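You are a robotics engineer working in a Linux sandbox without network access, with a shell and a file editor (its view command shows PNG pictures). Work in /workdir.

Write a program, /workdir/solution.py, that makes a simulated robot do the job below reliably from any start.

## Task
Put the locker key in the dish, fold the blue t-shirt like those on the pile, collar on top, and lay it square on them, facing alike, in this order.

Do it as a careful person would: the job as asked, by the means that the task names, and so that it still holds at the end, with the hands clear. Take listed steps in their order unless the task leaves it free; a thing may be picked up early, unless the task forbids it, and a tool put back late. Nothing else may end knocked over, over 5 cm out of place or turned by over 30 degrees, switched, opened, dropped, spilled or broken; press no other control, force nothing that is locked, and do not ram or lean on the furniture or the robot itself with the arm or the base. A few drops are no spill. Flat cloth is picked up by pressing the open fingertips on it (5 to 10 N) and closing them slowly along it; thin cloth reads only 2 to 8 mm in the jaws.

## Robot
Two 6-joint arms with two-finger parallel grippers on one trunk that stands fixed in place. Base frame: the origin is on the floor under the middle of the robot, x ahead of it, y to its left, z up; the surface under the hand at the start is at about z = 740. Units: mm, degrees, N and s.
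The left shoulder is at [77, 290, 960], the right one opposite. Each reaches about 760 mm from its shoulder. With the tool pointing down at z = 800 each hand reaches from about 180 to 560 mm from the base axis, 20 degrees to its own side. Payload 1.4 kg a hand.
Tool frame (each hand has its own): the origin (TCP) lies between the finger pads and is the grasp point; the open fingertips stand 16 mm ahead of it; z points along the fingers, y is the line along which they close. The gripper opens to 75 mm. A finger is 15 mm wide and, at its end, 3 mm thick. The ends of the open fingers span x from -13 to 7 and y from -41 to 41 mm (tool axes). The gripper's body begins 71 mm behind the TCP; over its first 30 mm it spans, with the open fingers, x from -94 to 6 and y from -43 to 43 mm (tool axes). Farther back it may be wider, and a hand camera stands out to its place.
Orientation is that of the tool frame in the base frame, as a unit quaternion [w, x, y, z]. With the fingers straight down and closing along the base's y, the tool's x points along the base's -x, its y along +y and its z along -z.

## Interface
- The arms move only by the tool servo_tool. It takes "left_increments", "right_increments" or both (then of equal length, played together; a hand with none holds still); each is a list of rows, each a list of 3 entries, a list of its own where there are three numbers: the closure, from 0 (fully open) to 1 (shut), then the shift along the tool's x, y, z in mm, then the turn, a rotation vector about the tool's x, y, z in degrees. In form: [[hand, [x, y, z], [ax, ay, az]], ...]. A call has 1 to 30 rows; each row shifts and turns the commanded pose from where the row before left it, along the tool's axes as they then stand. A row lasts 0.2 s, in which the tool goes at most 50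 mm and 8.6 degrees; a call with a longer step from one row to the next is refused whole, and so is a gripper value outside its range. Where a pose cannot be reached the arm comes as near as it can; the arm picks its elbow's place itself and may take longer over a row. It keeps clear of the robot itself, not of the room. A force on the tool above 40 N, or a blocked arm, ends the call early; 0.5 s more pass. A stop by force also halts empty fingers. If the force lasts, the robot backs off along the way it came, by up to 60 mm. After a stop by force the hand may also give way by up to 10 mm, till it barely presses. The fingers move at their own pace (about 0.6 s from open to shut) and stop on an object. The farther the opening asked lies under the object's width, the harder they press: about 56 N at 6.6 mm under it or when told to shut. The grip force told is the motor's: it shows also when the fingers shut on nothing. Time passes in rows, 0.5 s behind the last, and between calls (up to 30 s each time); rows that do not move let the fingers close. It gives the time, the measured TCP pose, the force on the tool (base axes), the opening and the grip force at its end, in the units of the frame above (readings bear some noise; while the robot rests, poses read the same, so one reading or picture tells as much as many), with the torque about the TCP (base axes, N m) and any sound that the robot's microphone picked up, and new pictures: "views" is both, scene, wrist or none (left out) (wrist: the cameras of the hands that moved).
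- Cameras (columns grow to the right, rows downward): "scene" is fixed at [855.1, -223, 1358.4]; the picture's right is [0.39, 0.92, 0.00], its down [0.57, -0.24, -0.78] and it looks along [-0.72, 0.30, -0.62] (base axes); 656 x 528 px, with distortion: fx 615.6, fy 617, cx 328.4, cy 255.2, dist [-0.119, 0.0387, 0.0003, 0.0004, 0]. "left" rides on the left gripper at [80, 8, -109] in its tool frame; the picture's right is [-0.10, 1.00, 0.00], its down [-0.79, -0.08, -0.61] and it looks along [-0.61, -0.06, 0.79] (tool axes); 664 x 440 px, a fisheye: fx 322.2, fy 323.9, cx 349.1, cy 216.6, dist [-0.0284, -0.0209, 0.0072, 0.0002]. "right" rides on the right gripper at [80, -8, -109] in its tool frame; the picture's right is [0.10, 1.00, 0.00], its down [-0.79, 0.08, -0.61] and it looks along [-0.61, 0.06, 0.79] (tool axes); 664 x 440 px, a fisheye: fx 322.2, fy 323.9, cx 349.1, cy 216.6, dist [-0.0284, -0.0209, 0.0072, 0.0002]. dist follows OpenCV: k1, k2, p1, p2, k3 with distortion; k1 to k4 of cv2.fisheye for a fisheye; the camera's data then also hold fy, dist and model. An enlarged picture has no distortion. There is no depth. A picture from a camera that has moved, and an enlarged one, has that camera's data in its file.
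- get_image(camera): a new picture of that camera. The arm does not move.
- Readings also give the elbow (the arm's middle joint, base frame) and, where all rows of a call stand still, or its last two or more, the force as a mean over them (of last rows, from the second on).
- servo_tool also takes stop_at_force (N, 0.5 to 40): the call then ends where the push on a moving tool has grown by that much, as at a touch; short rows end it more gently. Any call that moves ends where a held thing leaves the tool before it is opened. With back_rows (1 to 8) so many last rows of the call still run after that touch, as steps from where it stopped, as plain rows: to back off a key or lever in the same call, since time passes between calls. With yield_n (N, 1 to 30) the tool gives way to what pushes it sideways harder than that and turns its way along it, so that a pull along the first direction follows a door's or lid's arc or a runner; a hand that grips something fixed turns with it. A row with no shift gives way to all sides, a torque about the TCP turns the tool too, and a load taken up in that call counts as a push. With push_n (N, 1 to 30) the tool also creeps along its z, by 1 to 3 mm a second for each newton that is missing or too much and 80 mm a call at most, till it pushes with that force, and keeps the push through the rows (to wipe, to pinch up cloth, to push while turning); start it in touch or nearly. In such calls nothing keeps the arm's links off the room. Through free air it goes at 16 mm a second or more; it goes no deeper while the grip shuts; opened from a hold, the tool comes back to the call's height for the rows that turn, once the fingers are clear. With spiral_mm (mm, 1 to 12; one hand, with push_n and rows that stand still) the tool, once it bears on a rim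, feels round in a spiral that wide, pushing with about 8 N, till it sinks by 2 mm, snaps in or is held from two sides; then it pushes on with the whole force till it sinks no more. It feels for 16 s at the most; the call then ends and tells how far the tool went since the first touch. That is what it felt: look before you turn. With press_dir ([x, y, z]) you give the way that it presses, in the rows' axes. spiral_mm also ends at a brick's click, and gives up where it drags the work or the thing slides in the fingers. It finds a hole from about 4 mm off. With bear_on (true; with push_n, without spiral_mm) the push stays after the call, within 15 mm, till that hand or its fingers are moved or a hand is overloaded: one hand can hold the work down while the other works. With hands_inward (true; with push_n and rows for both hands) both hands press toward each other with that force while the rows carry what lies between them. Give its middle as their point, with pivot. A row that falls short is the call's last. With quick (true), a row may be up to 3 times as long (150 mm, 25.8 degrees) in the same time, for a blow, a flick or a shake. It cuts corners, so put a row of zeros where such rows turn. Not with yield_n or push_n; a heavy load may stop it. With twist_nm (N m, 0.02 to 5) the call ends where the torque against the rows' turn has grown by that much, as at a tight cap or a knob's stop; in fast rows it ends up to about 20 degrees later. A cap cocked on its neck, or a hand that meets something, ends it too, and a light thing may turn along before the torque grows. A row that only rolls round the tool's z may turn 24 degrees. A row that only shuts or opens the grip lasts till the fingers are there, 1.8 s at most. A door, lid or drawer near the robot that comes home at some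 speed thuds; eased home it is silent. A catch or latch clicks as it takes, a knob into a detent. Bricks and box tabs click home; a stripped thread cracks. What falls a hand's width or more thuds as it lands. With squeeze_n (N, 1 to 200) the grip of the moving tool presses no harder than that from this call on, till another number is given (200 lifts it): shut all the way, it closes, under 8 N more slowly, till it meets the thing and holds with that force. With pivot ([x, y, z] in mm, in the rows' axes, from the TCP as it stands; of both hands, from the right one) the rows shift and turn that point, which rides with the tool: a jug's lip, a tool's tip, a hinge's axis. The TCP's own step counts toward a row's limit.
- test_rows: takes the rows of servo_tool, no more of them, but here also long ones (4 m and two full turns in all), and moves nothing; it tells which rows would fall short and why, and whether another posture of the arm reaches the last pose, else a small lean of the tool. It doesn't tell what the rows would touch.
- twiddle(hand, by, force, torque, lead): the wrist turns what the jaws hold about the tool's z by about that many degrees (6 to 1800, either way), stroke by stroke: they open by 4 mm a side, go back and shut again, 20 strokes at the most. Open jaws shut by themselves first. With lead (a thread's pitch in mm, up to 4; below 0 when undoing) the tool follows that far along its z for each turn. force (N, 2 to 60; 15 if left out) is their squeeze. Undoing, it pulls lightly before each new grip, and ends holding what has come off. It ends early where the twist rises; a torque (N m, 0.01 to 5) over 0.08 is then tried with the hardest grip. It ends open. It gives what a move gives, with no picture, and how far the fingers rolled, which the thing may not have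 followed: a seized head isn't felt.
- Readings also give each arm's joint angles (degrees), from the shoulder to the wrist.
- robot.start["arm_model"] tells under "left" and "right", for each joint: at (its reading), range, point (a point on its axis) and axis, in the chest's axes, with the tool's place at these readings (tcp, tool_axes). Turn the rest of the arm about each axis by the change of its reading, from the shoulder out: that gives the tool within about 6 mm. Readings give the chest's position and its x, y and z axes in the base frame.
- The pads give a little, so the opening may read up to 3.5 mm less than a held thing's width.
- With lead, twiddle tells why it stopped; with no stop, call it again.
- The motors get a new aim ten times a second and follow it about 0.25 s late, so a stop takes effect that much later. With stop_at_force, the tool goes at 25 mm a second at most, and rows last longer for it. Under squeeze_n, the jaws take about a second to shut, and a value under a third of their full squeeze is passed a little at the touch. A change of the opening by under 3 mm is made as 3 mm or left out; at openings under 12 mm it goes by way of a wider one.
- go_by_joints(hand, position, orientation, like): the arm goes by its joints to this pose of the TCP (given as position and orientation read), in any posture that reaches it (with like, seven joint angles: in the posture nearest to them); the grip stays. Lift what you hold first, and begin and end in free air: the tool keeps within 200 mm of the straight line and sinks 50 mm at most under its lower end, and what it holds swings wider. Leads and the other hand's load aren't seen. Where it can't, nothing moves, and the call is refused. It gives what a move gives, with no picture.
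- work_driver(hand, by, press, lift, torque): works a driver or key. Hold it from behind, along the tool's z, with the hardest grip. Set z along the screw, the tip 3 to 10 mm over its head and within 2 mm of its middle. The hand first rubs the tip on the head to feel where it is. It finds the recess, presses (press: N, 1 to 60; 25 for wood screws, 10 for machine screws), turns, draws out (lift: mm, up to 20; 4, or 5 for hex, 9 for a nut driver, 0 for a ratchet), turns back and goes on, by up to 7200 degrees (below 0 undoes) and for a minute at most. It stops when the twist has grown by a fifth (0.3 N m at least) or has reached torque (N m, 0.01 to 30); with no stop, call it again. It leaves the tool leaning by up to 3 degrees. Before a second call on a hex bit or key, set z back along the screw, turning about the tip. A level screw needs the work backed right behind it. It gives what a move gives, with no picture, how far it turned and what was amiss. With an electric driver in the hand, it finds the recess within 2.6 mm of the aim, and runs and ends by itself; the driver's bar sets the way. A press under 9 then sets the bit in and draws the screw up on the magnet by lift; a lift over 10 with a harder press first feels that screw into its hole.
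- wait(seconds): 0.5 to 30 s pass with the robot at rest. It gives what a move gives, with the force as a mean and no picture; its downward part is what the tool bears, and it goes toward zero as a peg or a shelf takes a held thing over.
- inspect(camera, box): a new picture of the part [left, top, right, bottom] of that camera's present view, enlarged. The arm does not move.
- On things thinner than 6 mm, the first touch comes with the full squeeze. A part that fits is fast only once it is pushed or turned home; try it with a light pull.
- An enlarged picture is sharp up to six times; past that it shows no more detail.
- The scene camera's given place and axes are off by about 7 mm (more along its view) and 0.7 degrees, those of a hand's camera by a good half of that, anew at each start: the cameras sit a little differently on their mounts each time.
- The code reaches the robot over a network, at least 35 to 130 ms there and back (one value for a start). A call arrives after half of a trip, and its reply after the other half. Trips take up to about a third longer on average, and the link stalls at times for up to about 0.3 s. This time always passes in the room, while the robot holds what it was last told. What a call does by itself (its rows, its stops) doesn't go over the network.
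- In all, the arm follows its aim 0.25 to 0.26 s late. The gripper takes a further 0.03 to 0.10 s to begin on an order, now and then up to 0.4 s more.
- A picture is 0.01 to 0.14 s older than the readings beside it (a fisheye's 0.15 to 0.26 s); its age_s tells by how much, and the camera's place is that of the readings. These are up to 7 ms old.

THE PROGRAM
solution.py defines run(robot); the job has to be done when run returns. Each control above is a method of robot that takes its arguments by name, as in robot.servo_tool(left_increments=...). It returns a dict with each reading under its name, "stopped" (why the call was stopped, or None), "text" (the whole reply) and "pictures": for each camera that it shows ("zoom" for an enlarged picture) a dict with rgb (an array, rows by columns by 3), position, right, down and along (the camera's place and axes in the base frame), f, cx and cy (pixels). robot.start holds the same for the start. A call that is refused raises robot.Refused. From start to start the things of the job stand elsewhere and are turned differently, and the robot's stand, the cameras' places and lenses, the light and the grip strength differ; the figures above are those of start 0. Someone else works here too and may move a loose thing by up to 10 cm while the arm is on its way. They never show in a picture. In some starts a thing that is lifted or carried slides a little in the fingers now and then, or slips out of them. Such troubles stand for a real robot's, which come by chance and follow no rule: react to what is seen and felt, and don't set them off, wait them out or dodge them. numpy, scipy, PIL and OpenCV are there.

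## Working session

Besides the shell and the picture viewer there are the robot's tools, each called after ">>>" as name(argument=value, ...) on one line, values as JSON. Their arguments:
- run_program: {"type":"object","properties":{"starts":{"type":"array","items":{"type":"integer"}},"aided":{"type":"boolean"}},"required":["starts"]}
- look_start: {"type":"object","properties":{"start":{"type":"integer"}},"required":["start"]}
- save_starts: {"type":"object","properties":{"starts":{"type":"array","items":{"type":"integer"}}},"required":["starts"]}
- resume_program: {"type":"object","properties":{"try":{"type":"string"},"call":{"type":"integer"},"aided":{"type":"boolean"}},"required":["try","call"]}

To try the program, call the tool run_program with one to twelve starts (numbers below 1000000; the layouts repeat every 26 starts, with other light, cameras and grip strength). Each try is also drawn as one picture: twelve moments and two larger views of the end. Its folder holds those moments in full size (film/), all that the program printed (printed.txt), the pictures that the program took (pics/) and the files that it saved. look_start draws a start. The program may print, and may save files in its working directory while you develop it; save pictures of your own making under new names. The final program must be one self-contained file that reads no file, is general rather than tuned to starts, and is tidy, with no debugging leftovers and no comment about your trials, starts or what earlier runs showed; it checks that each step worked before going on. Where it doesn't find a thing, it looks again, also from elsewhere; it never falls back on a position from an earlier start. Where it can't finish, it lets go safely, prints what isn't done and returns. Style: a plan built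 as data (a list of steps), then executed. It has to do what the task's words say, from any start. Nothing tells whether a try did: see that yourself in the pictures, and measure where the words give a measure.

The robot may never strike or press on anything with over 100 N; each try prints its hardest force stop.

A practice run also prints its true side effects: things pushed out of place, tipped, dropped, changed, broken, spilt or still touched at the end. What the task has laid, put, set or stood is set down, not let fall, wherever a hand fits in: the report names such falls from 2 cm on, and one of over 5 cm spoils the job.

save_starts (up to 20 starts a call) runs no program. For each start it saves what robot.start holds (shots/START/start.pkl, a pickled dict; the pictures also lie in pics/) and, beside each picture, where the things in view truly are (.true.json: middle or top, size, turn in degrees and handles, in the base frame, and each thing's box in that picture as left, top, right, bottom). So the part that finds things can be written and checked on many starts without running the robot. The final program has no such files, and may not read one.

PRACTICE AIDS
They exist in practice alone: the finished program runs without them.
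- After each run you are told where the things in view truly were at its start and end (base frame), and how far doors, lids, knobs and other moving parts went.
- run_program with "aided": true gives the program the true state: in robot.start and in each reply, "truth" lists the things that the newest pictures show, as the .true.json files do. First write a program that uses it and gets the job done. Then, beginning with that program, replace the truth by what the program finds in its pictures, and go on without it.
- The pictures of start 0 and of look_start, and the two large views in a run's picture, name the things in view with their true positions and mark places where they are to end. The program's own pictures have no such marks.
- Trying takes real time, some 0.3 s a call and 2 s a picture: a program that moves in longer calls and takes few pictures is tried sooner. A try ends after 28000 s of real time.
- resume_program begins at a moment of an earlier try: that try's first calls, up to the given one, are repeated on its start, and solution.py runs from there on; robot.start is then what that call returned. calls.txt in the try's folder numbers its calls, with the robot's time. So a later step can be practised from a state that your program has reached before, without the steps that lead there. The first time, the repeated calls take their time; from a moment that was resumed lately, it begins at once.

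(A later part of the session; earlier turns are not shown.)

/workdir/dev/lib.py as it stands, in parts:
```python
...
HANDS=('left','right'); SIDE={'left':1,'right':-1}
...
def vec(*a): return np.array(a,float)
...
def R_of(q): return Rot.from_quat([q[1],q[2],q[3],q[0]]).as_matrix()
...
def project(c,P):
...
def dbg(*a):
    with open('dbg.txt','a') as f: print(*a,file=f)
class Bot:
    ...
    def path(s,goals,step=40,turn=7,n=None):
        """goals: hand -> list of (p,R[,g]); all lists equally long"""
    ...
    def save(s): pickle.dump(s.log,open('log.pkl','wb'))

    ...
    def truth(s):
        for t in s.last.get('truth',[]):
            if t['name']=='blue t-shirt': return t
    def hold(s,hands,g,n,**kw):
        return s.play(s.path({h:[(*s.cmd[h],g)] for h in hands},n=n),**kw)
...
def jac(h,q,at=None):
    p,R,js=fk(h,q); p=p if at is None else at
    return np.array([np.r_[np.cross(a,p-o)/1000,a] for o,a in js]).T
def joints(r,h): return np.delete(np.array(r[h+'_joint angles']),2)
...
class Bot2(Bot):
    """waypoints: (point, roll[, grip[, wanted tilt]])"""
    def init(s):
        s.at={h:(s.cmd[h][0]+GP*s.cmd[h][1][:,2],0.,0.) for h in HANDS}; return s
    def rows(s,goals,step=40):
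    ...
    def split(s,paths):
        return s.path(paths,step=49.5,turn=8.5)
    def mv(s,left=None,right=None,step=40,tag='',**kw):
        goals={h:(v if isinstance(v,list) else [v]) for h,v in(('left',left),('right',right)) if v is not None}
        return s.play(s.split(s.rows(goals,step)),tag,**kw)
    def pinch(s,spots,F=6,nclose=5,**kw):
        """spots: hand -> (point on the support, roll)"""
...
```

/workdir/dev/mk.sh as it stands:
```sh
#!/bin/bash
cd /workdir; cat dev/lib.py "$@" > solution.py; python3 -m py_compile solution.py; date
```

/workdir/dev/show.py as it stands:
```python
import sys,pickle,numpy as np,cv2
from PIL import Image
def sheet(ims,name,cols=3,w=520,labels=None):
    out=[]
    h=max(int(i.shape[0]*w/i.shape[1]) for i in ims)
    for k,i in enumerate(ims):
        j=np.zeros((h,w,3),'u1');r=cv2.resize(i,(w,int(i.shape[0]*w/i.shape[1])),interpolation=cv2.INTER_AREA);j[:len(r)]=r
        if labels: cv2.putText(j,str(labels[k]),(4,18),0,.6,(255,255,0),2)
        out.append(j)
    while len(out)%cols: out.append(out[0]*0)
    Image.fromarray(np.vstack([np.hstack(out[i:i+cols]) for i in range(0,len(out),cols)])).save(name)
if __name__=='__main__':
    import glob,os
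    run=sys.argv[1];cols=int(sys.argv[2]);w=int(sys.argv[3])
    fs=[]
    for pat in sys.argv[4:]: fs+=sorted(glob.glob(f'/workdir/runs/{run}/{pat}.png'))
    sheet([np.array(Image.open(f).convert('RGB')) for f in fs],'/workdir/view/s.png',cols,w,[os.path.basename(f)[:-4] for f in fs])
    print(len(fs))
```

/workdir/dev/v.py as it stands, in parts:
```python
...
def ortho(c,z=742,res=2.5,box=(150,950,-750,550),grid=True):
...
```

View /workdir/view/s.png

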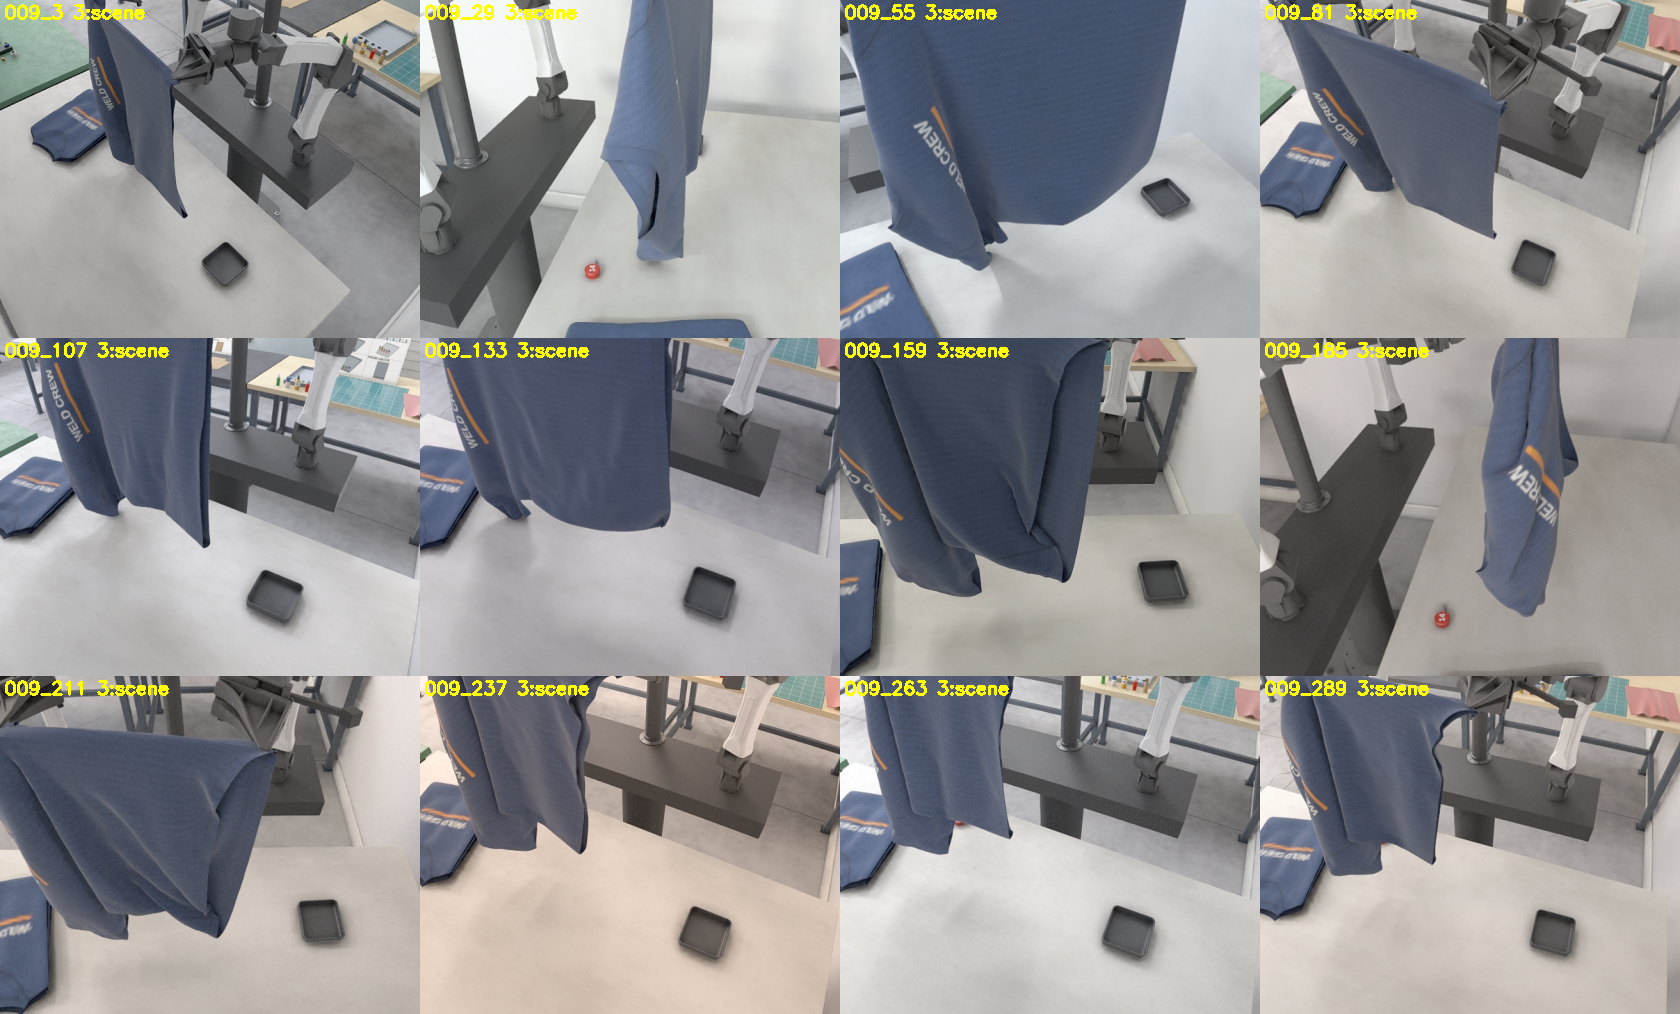

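```bash
cd /workdir; cat dev/e2.py | head -40; cat runs/006_start3/calls.txt | cut -c1-150 | head -40; python3 - <<'E'
import pickle
l=pickle.load(open('/workdir/runs/006_start3/log.pkl','rb'))
for i,r in enumerate(l): print(i,list(r.get('pictures',{})),r['left_position'],r['right_position'])
print([ (t['name'],t.get('box')) for t in l[2].get('truth',[])])
print({k:v for k,v in l[2]['pictures']['left'].items() if k!='rgb'})
E
python3 dev/v.py 006_start3 4 420 0:left 0:right 1:left 1:right 2:left 2:right 3:left 3:right 4:left 4:right 5:left 5:right
```

```text
def run(robot):
    b=Bot(robot)
    def pinch(h,xy,R,g0=0.3):
        tip=vec(*xy,TABLE); p=tip-16*R[:,2]
        b.go(**{h:(p+60*Z,R,g0)},views='both',tag='hover')
        b.go(**{h:(p+20*Z,R)},tag='low')
        b.go(**{h:(p-20*Z,R)},step=5,stop_at_force=6,tag='touch')
        b.hold([h],g0,2,tag='still')
        b.sync(h)
        d=(R.T@-Z).tolist()
        b.hold([h],1,10,push_n=7,press_dir=d,tag='close',views='both')
        b.hold([h],1,2,tag='still')
        b.sync(h)
        b.go(**{h:(b.cmd[h][0]+40*Z,R)},step=10,tag='lift',views='both')
    b.go(left=(vec(560,290,900),ori(0,25)),right=(vec(300,0,900),ori(50,20)))
    pinch('left',(630,285),ori(0,27))
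    b.go(right=(vec(300,230,850),ori(66,35)))
    pinch('right',(310,258),ori(66,35))
    b.go(left=(vec(600,280,1000),ori(0,45)),right=(vec(400,0,1000),ori(40,45)),step=25,views='both')
    b.go(left=(vec(480,220,1200),ori(0,75)),right=(vec(480,-200,1200),ori(0,75)),step=25,views='both')
    b.go(left=(vec(450,240,1450),ori(0,115)),right=(vec(450,-240,1450),ori(0,115)),step=25,views='both')
    b.hold(HANDS,1,5,views='both')
    dbg(b.truth())
    b.save()
1 2.0 s servo_tool
2 2.9 s servo_tool
3 3.7 s servo_tool
4 4.9 s servo_tool
5 6.1 s servo_tool
6 7.3 s servo_tool
7 8.6 s servo_tool
8 9.7 s servo_tool
9 11.0 s servo_tool
10 12.5 s servo_tool
11 14.2 s servo_tool
12 16.0 s servo_tool
13 17.5 s servo_tool
14 18.9 s servo_tool
15 20.4 s servo_tool
16 22.0 s servo_tool
17 23.5 s servo_tool
18 26.0 s servo_tool
19 28.6 s servo_tool
20 31.0 s servo_tool
21 33.5 s servo_tool
22 36.0 s servo_tool
0 ['scene', 'right', 'left'] [355.8, 228.3, 994.4] [266.4, -66.4, 964.5]
1 ['right', 'left'] [359.8, 299.0, 998.4] [359.7, -300.0, 999.3]
2 ['right', 'left'] [359.8, 299.1, 998.3] [359.3, -299.8, 999.5]
3 ['right', 'left'] [359.8, 299.1, 998.3] [359.4, -299.8, 999.5]
4 ['right', 'left'] [359.9, 299.6, 1048.4] [361.0, -299.1, 1048.8]
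5 ['right', 'left'] [357.0, 299.3, 1093.6] [357.4, -300.1, 1094.0]
6 ['right', 'left'] [359.9, 298.8, 1192.8] [361.5, -300.0, 1196.3]
7 ['right', 'left'] [359.7, 299.3, 1103.9] [360.2, -300.4, 1103.7]
8 ['right', 'left'] [363.1, 298.9, 1054.4] [362.2, -298.9, 1054.1]
9 ['right', 'left'] [359.1, 299.6, 999.8] [359.1, -299.8, 1000.3]
10 ['right', 'left'] [319.1, 149.7, 1000.0] [317.9, -151.5, 999.8]
11 ['right', 'left'] [320.6, 150.7, 1049.3] [319.1, -152.5, 1046.2]
12 ['right', 'left'] [359.8, 298.8, 1001.0] [359.1, -297.9, 1001.3]
13 ['right', 'left'] [318.3, 448.4, 999.5] [318.7, -448.9, 1000.8]
14 ['right', 'left'] [359.1, 300.6, 1000.4] [359.1, -301.8, 1001.2]
15 ['right', 'left'] [479.9, 300.7, 901.2] [477.9, -301.5, 901.8]
16 ['right', 'left'] [578.2, 301.2, 949.4] [578.6, -301.6, 952.0]
17 ['right', 'left'] [658.7, 301.8, 906.5] [660.2, -301.5, 910.7]
18 ['right', 'left'] [315.0, 300.0, 897.0] [314.2, -300.6, 899.2]
19 ['right', 'left'] [359.9, 299.4, 950.0] [359.8, -298.5, 950.9]
20 ['right', 'left'] [359.0, 300.2, 950.8] [359.2, -301.9, 951.1]
21 ['right', 'left'] [361.3, 301.0, 948.1] [360.9, -300.4, 949.1]
22 ['right', 'left'] [358.5, 298.1, 950.9] [359.6, -299.5, 951.9]
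[('locker key', None), ('dish', None), ('blue t-shirt', None), ('dish', None), ('folded blue t-shirt', None), ('folded blue t-shirt', None)]
{'position': array([ 271.9,  305.4, 1101.2]), 'right': array([0.0891, 0.9959, 0.0161]), 'down': array([ 0.739 , -0.0769,  0.6692]), 'along': array([ 0.6677, -0.0478, -0.7429]), 'f': 322.2, 'cx': 349.1, 'cy': 216.6, 'fy': 323.9, 'dist': array([-0.0284, -0.0209,  0.0072,  0.0002]), 'model': 'fisheye', 'age_s': 0.206}
```

View /workdir/view/s.png

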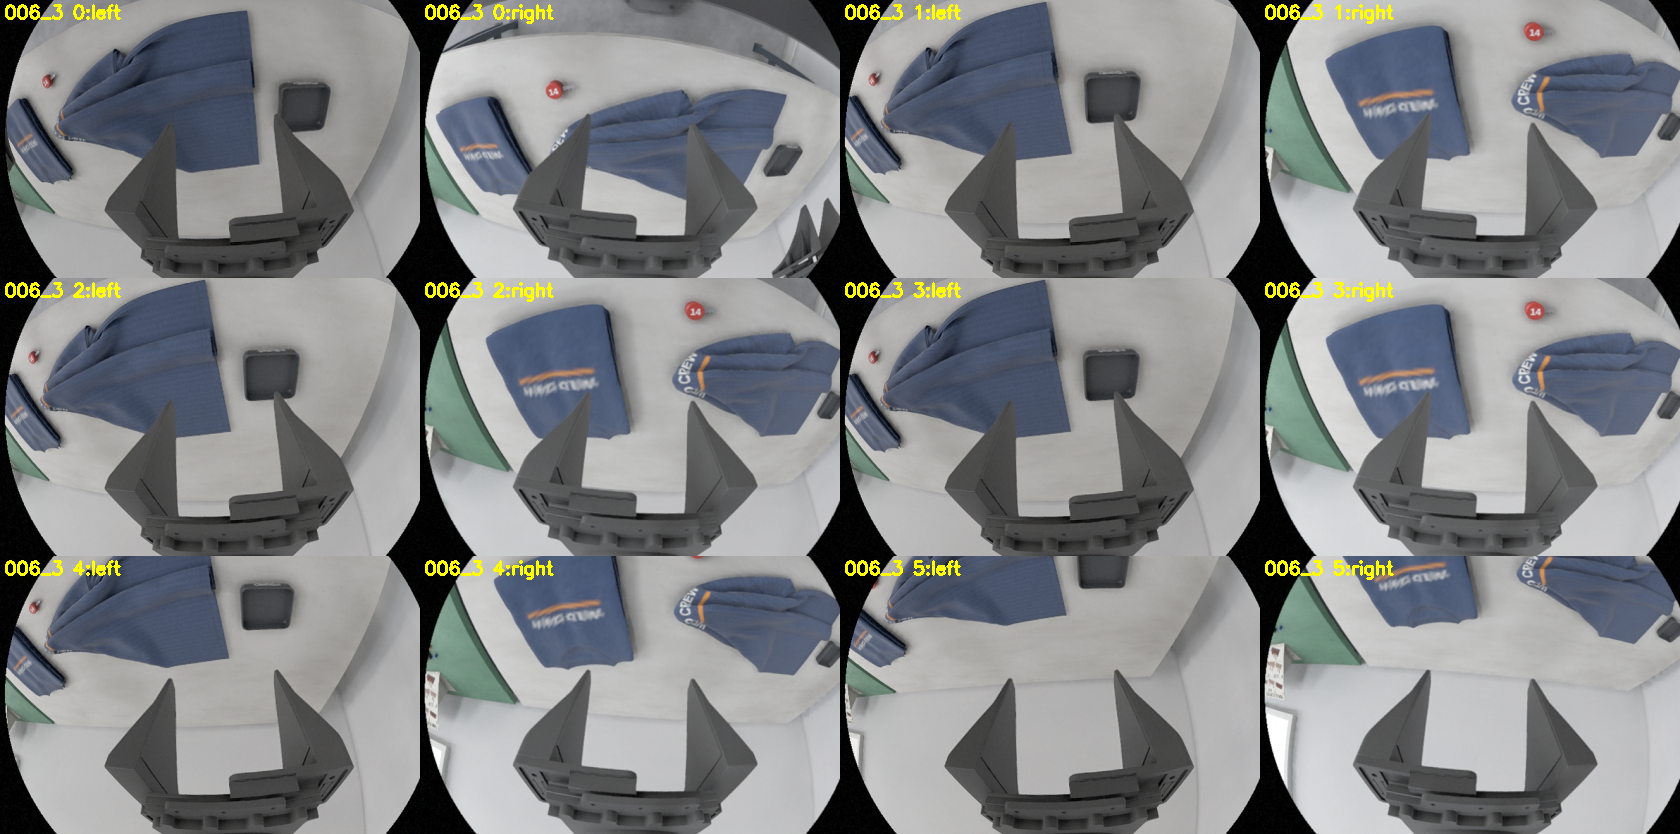

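```bash
cd /workdir; cat > dev/ba.py <<'E'
import sys,pickle,itertools; sys.path.insert(0,'/workdir/dev')
exec(open('/workdir/dev/lib.py').read())
from scipy.optimize import least_squares
from scipy.sparse import lil_matrix
run=sys.argv[1]
log=pickle.load(open(f'/workdir/runs/{run}/log.pkl','rb'))
def rays(c,uv):
    x=(uv[:,0]-c['cx'])/c['f'];y=(uv[:,1]-c['cy'])/c['fy'];rd=np.hypot(x,y)+1e-9;th=rd.copy();k=c['dist']
    for _ in range(12): t2=th*th; th=rd/(1+t2*(k[0]+t2*(k[1]+t2*(k[2]+t2*k[3]))))
    return np.c_[x/rd*np.sin(th),y/rd*np.sin(th),np.cos(th)]
V=[]
sift=cv2.SIFT_create(3000,contrastThreshold=0.012)
fing={}
for h in HANDS:
    st=np.array([r['pictures'][h]['rgb'].mean(2) for r in log]); fing[h]=cv2.dilate((np.percentile(st,90,axis=0)<70).astype('u1'),np.ones((15,15)))
for i,r in enumerate(log):
  for h in HANDS:
    c=r['pictures'][h]
    xs=np.arange(1000,150,-1.25);ys=np.arange(750,-800,-1.25);XX,YY=np.meshgrid(xs,ys,indexing='ij')
    u,v,ok=project(c,np.dstack([XX,YY,np.full_like(XX,750)]));u[~ok]=-9;u=u.astype('f4');v=v.astype('f4')
    g=(255*(c['rgb'].mean(2)/255)**.6).astype('u1')
    im=cv2.remap(g,u,v,cv2.INTER_LINEAR); m=cv2.erode(cv2.remap(1-fing[h],u,v,cv2.INTER_NEAREST),np.ones((15,15)))
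    k,d=sift.detectAndCompute(im,m)
    if d is None: continue
    p=np.array([q.pt for q in k],'f4'); uv=np.c_[cv2.remap(u,p[:,:1],p[:,1:],1)[:,0],cv2.remap(v,p[:,:1],p[:,1:],1)[:,0]]
    V.append(dict(i=i,h=h,c=c,p=p,d=d,ray=rays(c,uv.astype(float)),R=np.c_[c['right'],c['down'],c['along']],tcp=np.array(r[h+'_position']),q=joints(r,h),Rt=R_of(r[h+'_orientation'])))
bf=cv2.BFMatcher(); M=[]
for a,b in itertools.combinations(range(len(V)),2):
    A,B=V[a],V[b]
    ms=[m for m,n in bf.knnMatch(A['d'],B['d'],k=2) if m.distance<.75*n.distance and np.linalg.norm(A['p'][m.queryIdx]-B['p'][m.trainIdx])<110]
    if len(ms)<8: continue
    ia=np.array([m.queryIdx for m in ms]);ib=np.array([m.trainIdx for m in ms])
    H,inl=cv2.findHomography(A['p'][ia],B['p'][ib],cv2.RANSAC,14.)
    if H is None or inl.sum()<8: continue
    j=np.flatnonzero(inl[:,0])[:60]
    M.append((a,b,A['ray'][ia[j]],B['ray'][ib[j]]))
print(len(V),len(M),sum(len(m[2]) for m in M))
for v in V: del v['d'],v['c']
pickle.dump((V,M),open(f'/workdir/view/ba_{run}.pkl','wb'))
E
time python3 dev/ba.py 006_start3; time python3 dev/ba.py 006_start22
```

```text
46 636 21296
46 492 18647
real	0m10.173s
user	0m11.423s
sys	0m1.539s

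real	0m8.834s
user	0m10.290s
sys	0m0.948s
```

```bash
cd /workdir; cat > dev/ba2.py <<'E'
import sys,pickle,itertools; sys.path.insert(0,'/workdir/dev')
exec(open('/workdir/dev/lib.py').read())
from scipy.optimize import least_squares
from scipy.sparse import lil_matrix
run=sys.argv[1]
V,M=pickle.load(open(f'/workdir/view/ba_{run}.pkl','rb'))
log=pickle.load(open(f'/workdir/runs/{run}/log.pkl','rb'))
M=[(a,b,x[:25],y[:25]) for a,b,x,y in M]
n=len(V); R0=np.array([v['R'] for v in V]); T0=np.array([v['tcp'] for v in V]); C0=np.array([log[v['i']]['pictures'][v['h']]['position'] for v in V])
ia=np.concatenate([[a]*len(x) for a,b,x,y in M]);ib=np.concatenate([[b]*len(x) for a,b,x,y in M]);ra=np.vstack([m[2] for m in M]);rb=np.vstack([m[3] for m in M])
def poses(x):
    x=x.reshape(n,6); D=Rot.from_rotvec(np.radians(x[:,:3])).as_matrix()
    return D@R0,T0+x[:,3:]+np.einsum('nij,nj->ni',D,C0-T0)
def geo(R,C):
    a=np.einsum('nij,nj->ni',R[ia],ra);b=np.einsum('nij,nj->ni',R[ib],rb)
    # best depth along a, limited to the height band of the table things
    ta=(C[ia,2,None]-np.array([736,810]))/np.maximum(-a[:,2:],.05)
    d=C[ib]-C[ia]; ab=(a*b).sum(1); t=((d*a).sum(1)-ab*(d*b).sum(1))/np.maximum(1-ab*ab,1e-6)
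    t=np.clip(t,ta[:,1],ta[:,0]); P=C[ia]+a*t[:,None]; w=P-C[ib]; w/=np.linalg.norm(w,axis=1,keepdims=True)
    e=np.einsum('nji,nj->ni',R[ib],w-b)*322
    return e,P
def res(x):
    e,_=geo(*poses(x)); e=e/np.sqrt(1+(e*e).sum(1,keepdims=True)/S**2)
    return np.r_[e.ravel(),(x.reshape(n,6)/[5,5,5,6,6,6]).ravel()]
def jacf(x):
    from scipy.sparse import csr_matrix
    r0=res(x); rows=[];cols=[];vals=[]; m=len(ia)*3
    for j in range(n*6):
        y=x.copy();y[j]+=1e-3; d=(res(y)-r0)/1e-3; k=np.flatnonzero(d); rows.append(k);cols.append(k*0+j);vals.append(d[k])
    return csr_matrix((np.concatenate(vals),(np.concatenate(rows),np.concatenate(cols))),shape=(len(r0),n*6)),r0
x=np.zeros(n*6)
for S in (30,30,15,8,4,4,3,3,3,3):
    J,r=jacf(x); H=(J.T@J).toarray(); x=x-np.linalg.solve(H+1e-6*np.eye(n*6),J.T@r)
e,P=geo(*poses(x)); print('med px',np.median(np.linalg.norm(e,axis=1)),np.percentile(P[:,2],[5,25,50,75,95]))
x=x.reshape(n,6)
for h in HANDS:
  for v,y in zip(V,x):
    if v['h']==h:
        J=jac(h,v['q']); dq=np.degrees(np.linalg.lstsq(np.diag([1/.004]*3+[1/.005]*3)@J,np.r_[y[3:]/1000/.004,np.radians(y[:3])/.005],rcond=None)[0])
        print(h[0],v['i'],'q',v['q'].round(),'rot',y[:3],'tool',v['Rt'].T@y[:3],'dp',y[3:],'dq',dq)
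pickle.dump(x,open(f'/workdir/view/bax_{run}.pkl','wb'))
E
time python3 dev/ba2.py 006_start3
```

```text
med px 0.48643773171400195 [736.  763.  771.4 780.2 810. ]
l 0 q [12. 16. 82. 81. 90. 12.] rot [0.4 2.  2.3] tool [-0.4  2.  -2.3] dp [-0.6 -3.2  6.3] dq [ 0.2  2.  -3.7  3.7 -0.   2.5]
l 1 q [ 0. 12. 87. 77. 91.  1.] rot [-0.   2.2  2. ] tool [-0.1  2.2 -2. ] dp [-1.8 -6.9  6.9] dq [ 1.   1.9 -3.6  4.   0.2  3. ]
l 2 q [ 0. 12. 87. 77. 91.  1.] rot [-0.   2.1  2. ] tool [-0.2  2.1 -2. ] dp [-1.6 -5.8  7. ] dq [ 0.8  1.8 -3.5  3.9  0.2  2.8]
l 3 q [ 0. 12. 87. 77. 91.  1.] rot [-0.   2.1  2. ] tool [-0.2  2.1 -2. ] dp [-1.5 -5.8  6.9] dq [ 0.8  1.8 -3.5  3.8  0.2  2.8]
l 4 q [ 0. -0. 89. 72. 90.  0.] rot [-0.3  2.5  1.8] tool [-0.3  2.5 -1.8] dp [-1.3 -6.6  3.6] dq [ 1.2  2.3 -3.5  3.7  0.7  2.9]
l 5 q [ 0. -8. 88. 70. 90.  0.] rot [-0.5  2.   1.5] tool [-0.4  2.1 -1.6] dp [ 1.  -7.5  3.6] dq [ 1.7  2.5 -3.7  3.3  1.2  3. ]
l 6 q [  0. -13.  75.  69.  90.   0.] rot [-0.6  3.8  0.8] tool [-0.2  3.8 -1. ] dp [10.4 -3.3  4.1] dq [ 0.8  6.6 -8.7  6.   0.8  1.6]
l 7 q [ 0. -9. 87. 69. 90.  0.] rot [-0.3  0.8  1.6] tool [-0.6  0.8 -1.5] dp [-1.6 -8.6  9.2] dq [ 2.1  1.3 -3.7  3.2  1.7  3.3]
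l 8 q [ 0. -1. 89. 71. 90.  0.] rot [-0.3  1.6  1.9] tool [-0.4  1.6 -1.8] dp [-1.5 -5.9  6.7] dq [ 1.1  1.7 -3.5  3.5  0.8  2.9]
l 9 q [ 0. 10. 88. 76. 90.  0.] rot [-0.1  1.3  2. ] tool [-0.1  1.3 -2. ] dp [-0.5 -5.7  9.5] dq [ 0.8  1.3 -3.6  3.6  0.2  2.7]
l 10 q [26. 10. 89. 76. 90. 26.] rot [0.9 2.  2.1] tool [-1.   1.9 -2.1] dp [-0.3 -1.5  4.4] dq [ 0.1  2.1 -3.3  3.4  0.1  2.1]
l 11 q [30. -0. 89. 72. 90.  0.] rot [0.6 2.9 3.3] tool [-0.2  2.9 -3.4] dp [ 0.4 -2.3  1.5] dq [-0.1  3.1 -3.9  3.6  0.2  3.4]
l 12 q [ 0. 11. 87. 76. 90.  0.] rot [0.  1.7 1.9] tool [-0.2  1.7 -1.9] dp [-1.7 -6.5  7.6] dq [ 1.   1.4 -3.3  3.6  0.3  2.9]
l 13 q [-26.  10.  89.  76.  90. -26.] rot [-1.1  1.4  2. ] tool [ 0.9  1.5 -2. ] dp [  0.1 -16.7   5.2] dq [ 2.3  0.3 -1.4  2.9  0.   4.3]
l 14 q [-0. 11. 88. 76. 90. -0.] rot [-0.2  1.7  2.1] tool [ 0.   1.7 -2.1] dp [-3.5  2.9  7.3] dq [-0.8  1.  -2.7  3.4 -0.1  1.3]
l 15 q [-0. 46. 58. 75. 90. -0.] rot [-0.2  2.   2. ] tool [ 0.1  2.  -2.1] dp [-9.3 -0.8 13.3] dq [-0.1 -0.3 -2.2  4.5 -0.1  1.9]
l 16 q [-0. 46. 48. 62. 90. -0.] rot [0. 0. 0.] tool [0. 0. 0.] dp [0. 0. 0.] dq [0. 0. 0. 0. 0. 0.]
l 17 q [-0. 51. 54. 35. 90. -0.] rot [0. 0. 0.] tool [0. 0. 0.] dp [0. 0. 0.] dq [0. 0. 0. 0. 0. 0.]
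l 18 q [  0.   8. 114.  56.  90.   0.] rot [-0.   1.7  2.2] tool [ 0.   1.7 -2.2] dp [-2.1 -4.6 10. ] dq [ 0.6  0.4 -2.6  3.8 -0.   2.8]
l 19 q [-7. 11. 99. 69. 90. 53.] rot [0.4 1.1 1.8] tool [-1.2  0.2 -1.8] dp [-2.2 -6.6  6. ] dq [ 1.3 -0.1 -1.3  2.4  0.6  3. ]
l 20 q [-0. 16. 94. 71. 90.  1.] rot [-0.1  0.8  3.6] tool [ 0.1  0.8 -3.6] dp [-5.6 -3.8  6.2] dq [ 0.1 -0.6 -0.5  1.9 -0.1  3.7]
l 21 q [  6.  12.  98.  70.  90. -53.] rot [-0.4  2.8  3.8] tool [ 2.6  1.1 -3.8] dp [-2.3 -0.3  6.9] dq [-0.6  2.4 -4.3  4.6 -0.7  3.2]
l 22 q [ 0. 15. 94. 71. 90. -0.] rot [0.1 1.5 0.7] tool [-0.1  1.5 -0.7] dp [-4.4 -5.7  6.9] dq [ 0.9  0.3 -1.7  2.9  0.1  1.6]
r 0 q [43. 15. 90. 74. 90. 43.] rot [2.4 1.3 1.6] tool [-2.5  1.3 -1.6] dp [-0.9  5.8  7.5] dq [-0.3  0.2 -1.7  0.8 -2.7 -1.9]
r 1 q [ 0. 11. 88. 76. 91.  0.] rot [ 2.  -0.6  1.7] tool [-2.1 -0.6 -1.5] dp [1.7 8.1 2.4] dq [ 0.5 -0.2 -0.4 -0.1 -2.1 -1. ]
r 2 q [ 0. 11. 87. 76. 90.  0.] rot [ 1.9 -0.5  2. ] tool [-2.  -0.5 -1.8] dp [2.5 5.6 2.5] dq [ 0.2  0.1 -0.8  0.1 -2.  -1.6]
r 3 q [ 0. 11. 87. 76. 90.  0.] rot [ 1.9 -0.6  2. ] tool [-2.  -0.6 -1.8] dp [2.2 5.7 2.2] dq [ 0.2 -0.  -0.5 -0.  -2.  -1.6]
r 4 q [ 0. -0. 89. 72. 90.  0.] rot [ 1.4 -0.1  1.9] tool [-1.9 -0.1 -1.3] dp [3.1 6.  0.9] dq [ 0.3  0.6 -0.8  0.1 -1.8 -1.1]
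r 5 q [ 0. -8. 88. 70. 90.  0.] rot [ 0.9 -0.1  2.2] tool [-1.9 -0.1 -1.5] dp [6.1 6.6 0.6] dq [ 0.5  1.2 -1.1 -0.2 -1.7 -1. ]
r 6 q [  0. -13.  74.  69.  90.   0.] rot [0. 0. 0.] tool [0. 0. 0.] dp [0. 0. 0.] dq [0. 0. 0. 0. 0. 0.]
r 7 q [ 0. -9. 87. 69. 90.  0.] rot [ 0.9 -0.8  2.2] tool [-1.9 -0.8 -1.4] dp [3.8 6.5 2.7] dq [ 0.5  0.3 -0.6 -0.4 -1.7 -1. ]
r 8 q [ 0. -2. 89. 71. 90.  0.] rot [ 1.3 -0.7  2. ] tool [-2.  -0.7 -1.3] dp [3.5 5.7 1.4] dq [ 0.2  0.2 -0.4 -0.5 -1.9 -1.1]
r 9 q [ 0. 11. 88. 76. 90.  0.] rot [ 1.9 -1.1  1.9] tool [-2.1 -1.1 -1.7] dp [2.2 5.6 3.6] dq [ 0.1 -0.5 -0.4 -0.3 -2.1 -1.6]
r 10 q [26. 10. 89. 76. 90. 26.] rot [2.3 0.3 1.8] tool [-2.4  0.4 -1.6] dp [0.4 5.6 4.7] dq [-0.1  0.2 -1.2  0.3 -2.3 -1.7]
r 11 q [30. -0. 89. 72. 90.  0.] rot [1.8 1.4 1. ] tool [-2.5  0.3 -0.2] dp [4.4 2.9 3.7] dq [-1.3  1.7 -2.6  1.2 -2.9 -1.5]
r 12 q [ 0. 11. 87. 76. 90.  0.] rot [ 2.1 -0.6  1.8] tool [-2.2 -0.6 -1.6] dp [2.1 4.9 1.7] dq [-0.1 -0.  -0.4 -0.2 -2.2 -1.6]
r 13 q [-26.  10.  89.  76.  90. -26.] rot [ 1.7 -0.6  1.9] tool [-1.8 -0.7 -1.7] dp [ 8.1  7.5 -0.4] dq [ 1.   0.9 -1.1  0.4 -1.9 -0.7]
r 14 q [-0. 11. 87. 77. 90. -1.] rot [ 1.8 -0.5  2. ] tool [-2.  -0.5 -1.8] dp [0.4 0.5 1.8] dq [-0.7 -0.3 -0.1 -0.  -2.  -2.5]
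r 15 q [-0. 46. 58. 76. 90. -0.] rot [ 1.8 -0.3  1.6] tool [-1.8 -0.3 -1.6] dp [0.5 6.  2.4] dq [ 0.2 -0.3 -0.1  0.1 -1.8 -1.4]
r 16 q [-0. 46. 47. 62. 90. -0.] rot [-1.6  4.4  3.9] tool [-0.2  4.4 -4.2] dp [-3.6  7.4 -7.1] dq [ 1.2  5.6 -9.4  8.2  0.3 -3.1]
r 17 q [-0. 51. 54. 34. 90. -0.] rot [ 3.1 -1.4 -0.4] tool [-2.1 -1.4  2.3] dp [-2.9  1.  -1.8] dq [-0.8 -2.6  5.8 -4.6 -2.7  1.7]
r 18 q [  0.   8. 114.  57.  90.  -0.] rot [ 2.3 -0.9  1.6] tool [-2.3 -0.9 -1.6] dp [1.4 4.7 3.4] dq [-0.2 -0.8 -0.1 -0.  -2.3 -1.7]
r 19 q [-6. 12. 98. 70. 90. 53.] rot [ 1.7 -0.6  2. ] tool [-1.4  1.1 -2. ] dp [3.9 9.3 4. ] dq [ 1.   0.4 -1.2  0.4 -1.7 -1. ]
r 20 q [-0. 16. 93. 71. 90.  0.] rot [ 2.3 -0.5  0.8] tool [-2.3 -0.5 -0.7] dp [1.7 3.2 2.3] dq [-0.5 -0.1 -0.5  0.1 -2.3 -1.2]
r 21 q [  7.  12.  98.  70.  90. -53.] rot [2.1 0.5 1.1] tool [-1.5 -1.6 -1.1] dp [6.3 2.6 3.1] dq [-0.7  1.4 -2.7  1.5 -2.2 -1.8]
r 22 q [ 0. 16. 93. 71. 90. -1.] rot [ 2.2 -0.4  2.4] tool [-2.2 -0.4 -2.4] dp [2.4 5.  2.3] dq [ 0.1  0.1 -0.7  0.2 -2.2 -2.3]
real	0m8.751s
user	0m8.762s
sys	0m0.180s
```

```bash
cd /workdir; ls runs/007_start3/pics | head -50; python3 - <<'E'
import sys; sys.path.insert(0,'dev')
from v import *
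l=pickle.load(open('runs/006_start3/log.pkl','rb'))
x=pickle.load(open('view/bax_006_start3.pkl','rb'))
def fix(r,h,rv):
    c=dict(r['pictures'][h]);Rt=R_of(r[h+'_orientation']);D=Rot.from_rotvec(Rt@np.radians(rv)).as_matrix();t=np.array(r[h+'_position'])
    for k in('right','down','along'):c[k]=D@c[k]
    c['position']=t+D@(c['position']-t);return c
ims=[ortho(fix(l[0],'right',[-2,-.5,-1.6]),745,.8,(200,720,-280,380)),ortho(fix(l[10],'left',[-.2,1.9,-2.1]),745,.8,(200,720,-280,380))]
ims=[np.clip(i*1.5,0,255).astype('u1') for i in ims]
sheet(ims,'view/s.png',2,825)
E
```

```text
000_left.json
000_left.png
000_right.json
000_right.png
000_scene.json
000_scene.png
002_left.json
002_left.png
002_scene.json
002_scene.png
006_left.json
006_left.png
006_scene.json
006_scene.png
008_left.json
008_left.png
008_scene.json
008_scene.png
010_right.json
010_right.png
010_scene.json
010_scene.png
014_right.json
014_right.png
014_scene.json
014_scene.png
016_right.json
016_right.png
016_scene.json
016_scene.png
017_left.json
017_left.png
017_right.json
017_right.png
017_scene.json
017_scene.png
018_left.json
018_left.png
018_right.json
018_right.png
018_scene.json
018_scene.png
019_left.json
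019_left.png
019_right.json
019_right.png
019_scene.json
019_scene.png
020_left.json
020_left.png
```

View /workdir/view/s.png

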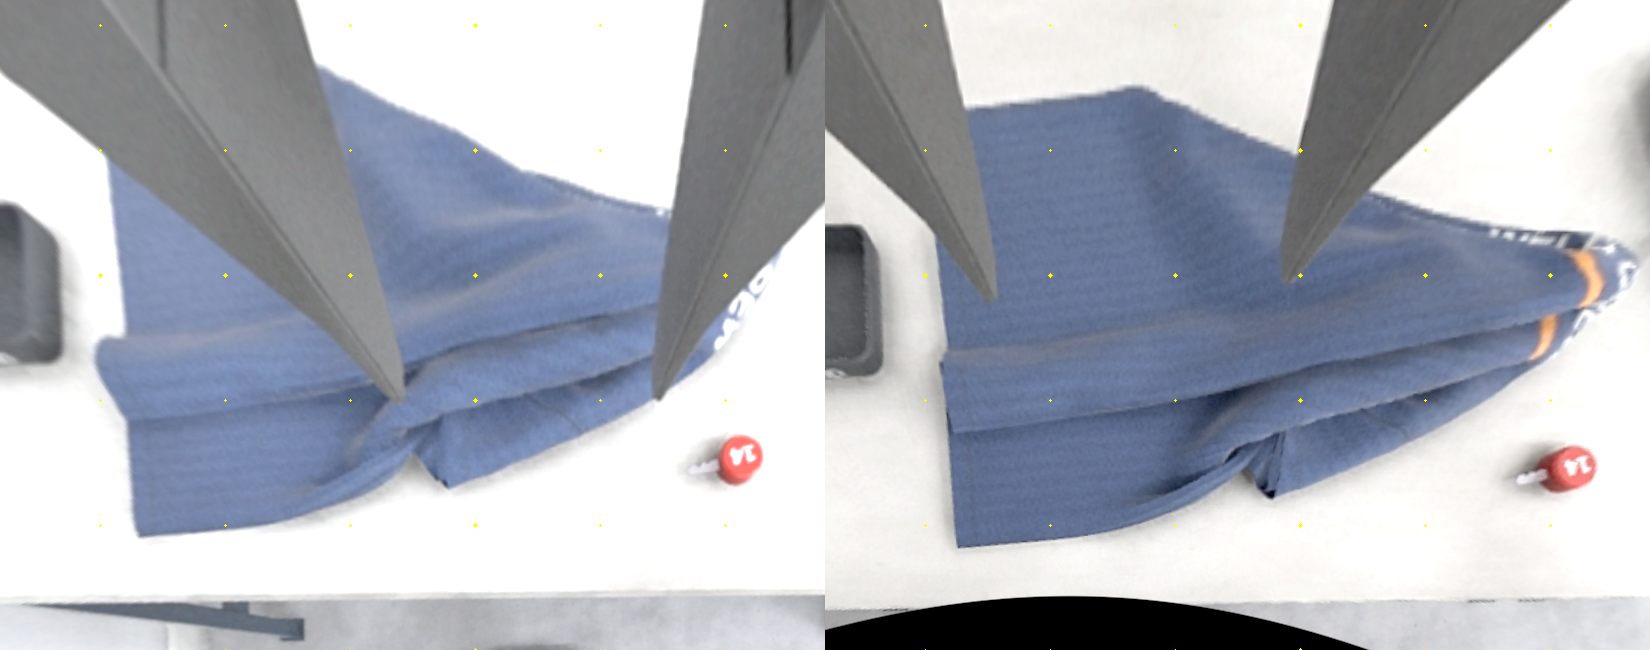

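```bash
cd /workdir; cat > dev/e5.py <<'E'
import os
def look(b):
    b.mv((vec(380,290,1190),-90,0,45),(vec(380,-290,1190),90,0,45),step=48)
    b.hold(HANDS,0,1,views='both')
def run(robot):
    b=Bot2(robot).init(); n=int(os.getcwd().split('start')[-1]); v=n//26
    look(b)
    L=vec(300,255,740); Rr=vec(345,5,740) if v<9 else vec(378,-66,742)
    b.mv((L+70*Z,-90,.35),(Rr+70*Z,90,.35),step=48)
    b.pinch({'left':(L,-90),'right':(Rr,90)})
    dz=[120,220,320][v%3]-(70 if v>=9 else 0); D=[487,487,450,440][v//3]; sep=np.sqrt(D*D-dz*dz); yR=-170
    b.mv([(L+60*Z,-90),(vec(380,260,960),-90,1,20),(vec(450,yR+sep,1390-dz),-90,1,70)],[(Rr+vec(-20,-40,60),90),(vec(380,-150,1020),90,1,30),(vec(450,yR,1390),90,1,100)],step=45,views='scene')
    dbg(b.truth())
    W=[(600,1330),(680,1180),(270+dz,765+dz),(270,765)]
    if v//3==1: W=[(600,1330),(680,1150),(680,1020),(450,800),(270,765)]
    l=[];r=[]
    for x,z in W:
        zl=max(z-dz,765); r.append((vec(x,yR,z),90)); l.append((vec(min(x+dz-(z-zl),730),yR+sep,zl),-90))
    b.mv(l,r,step=40)
    Le,Re=l[-1][0],r[-1][0]
    b.mv([(Le+.5*Z,-90,0),(Le+vec(0,0,100),-90)],[(Re+.5*Z,90,0),(Re+vec(0,0,100),90)],step=45)
    look(b)
    dbg(b.truth())
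    b.save()
E
dev/mk.sh dev/e5.py
```

```text
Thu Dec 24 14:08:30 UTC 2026
```

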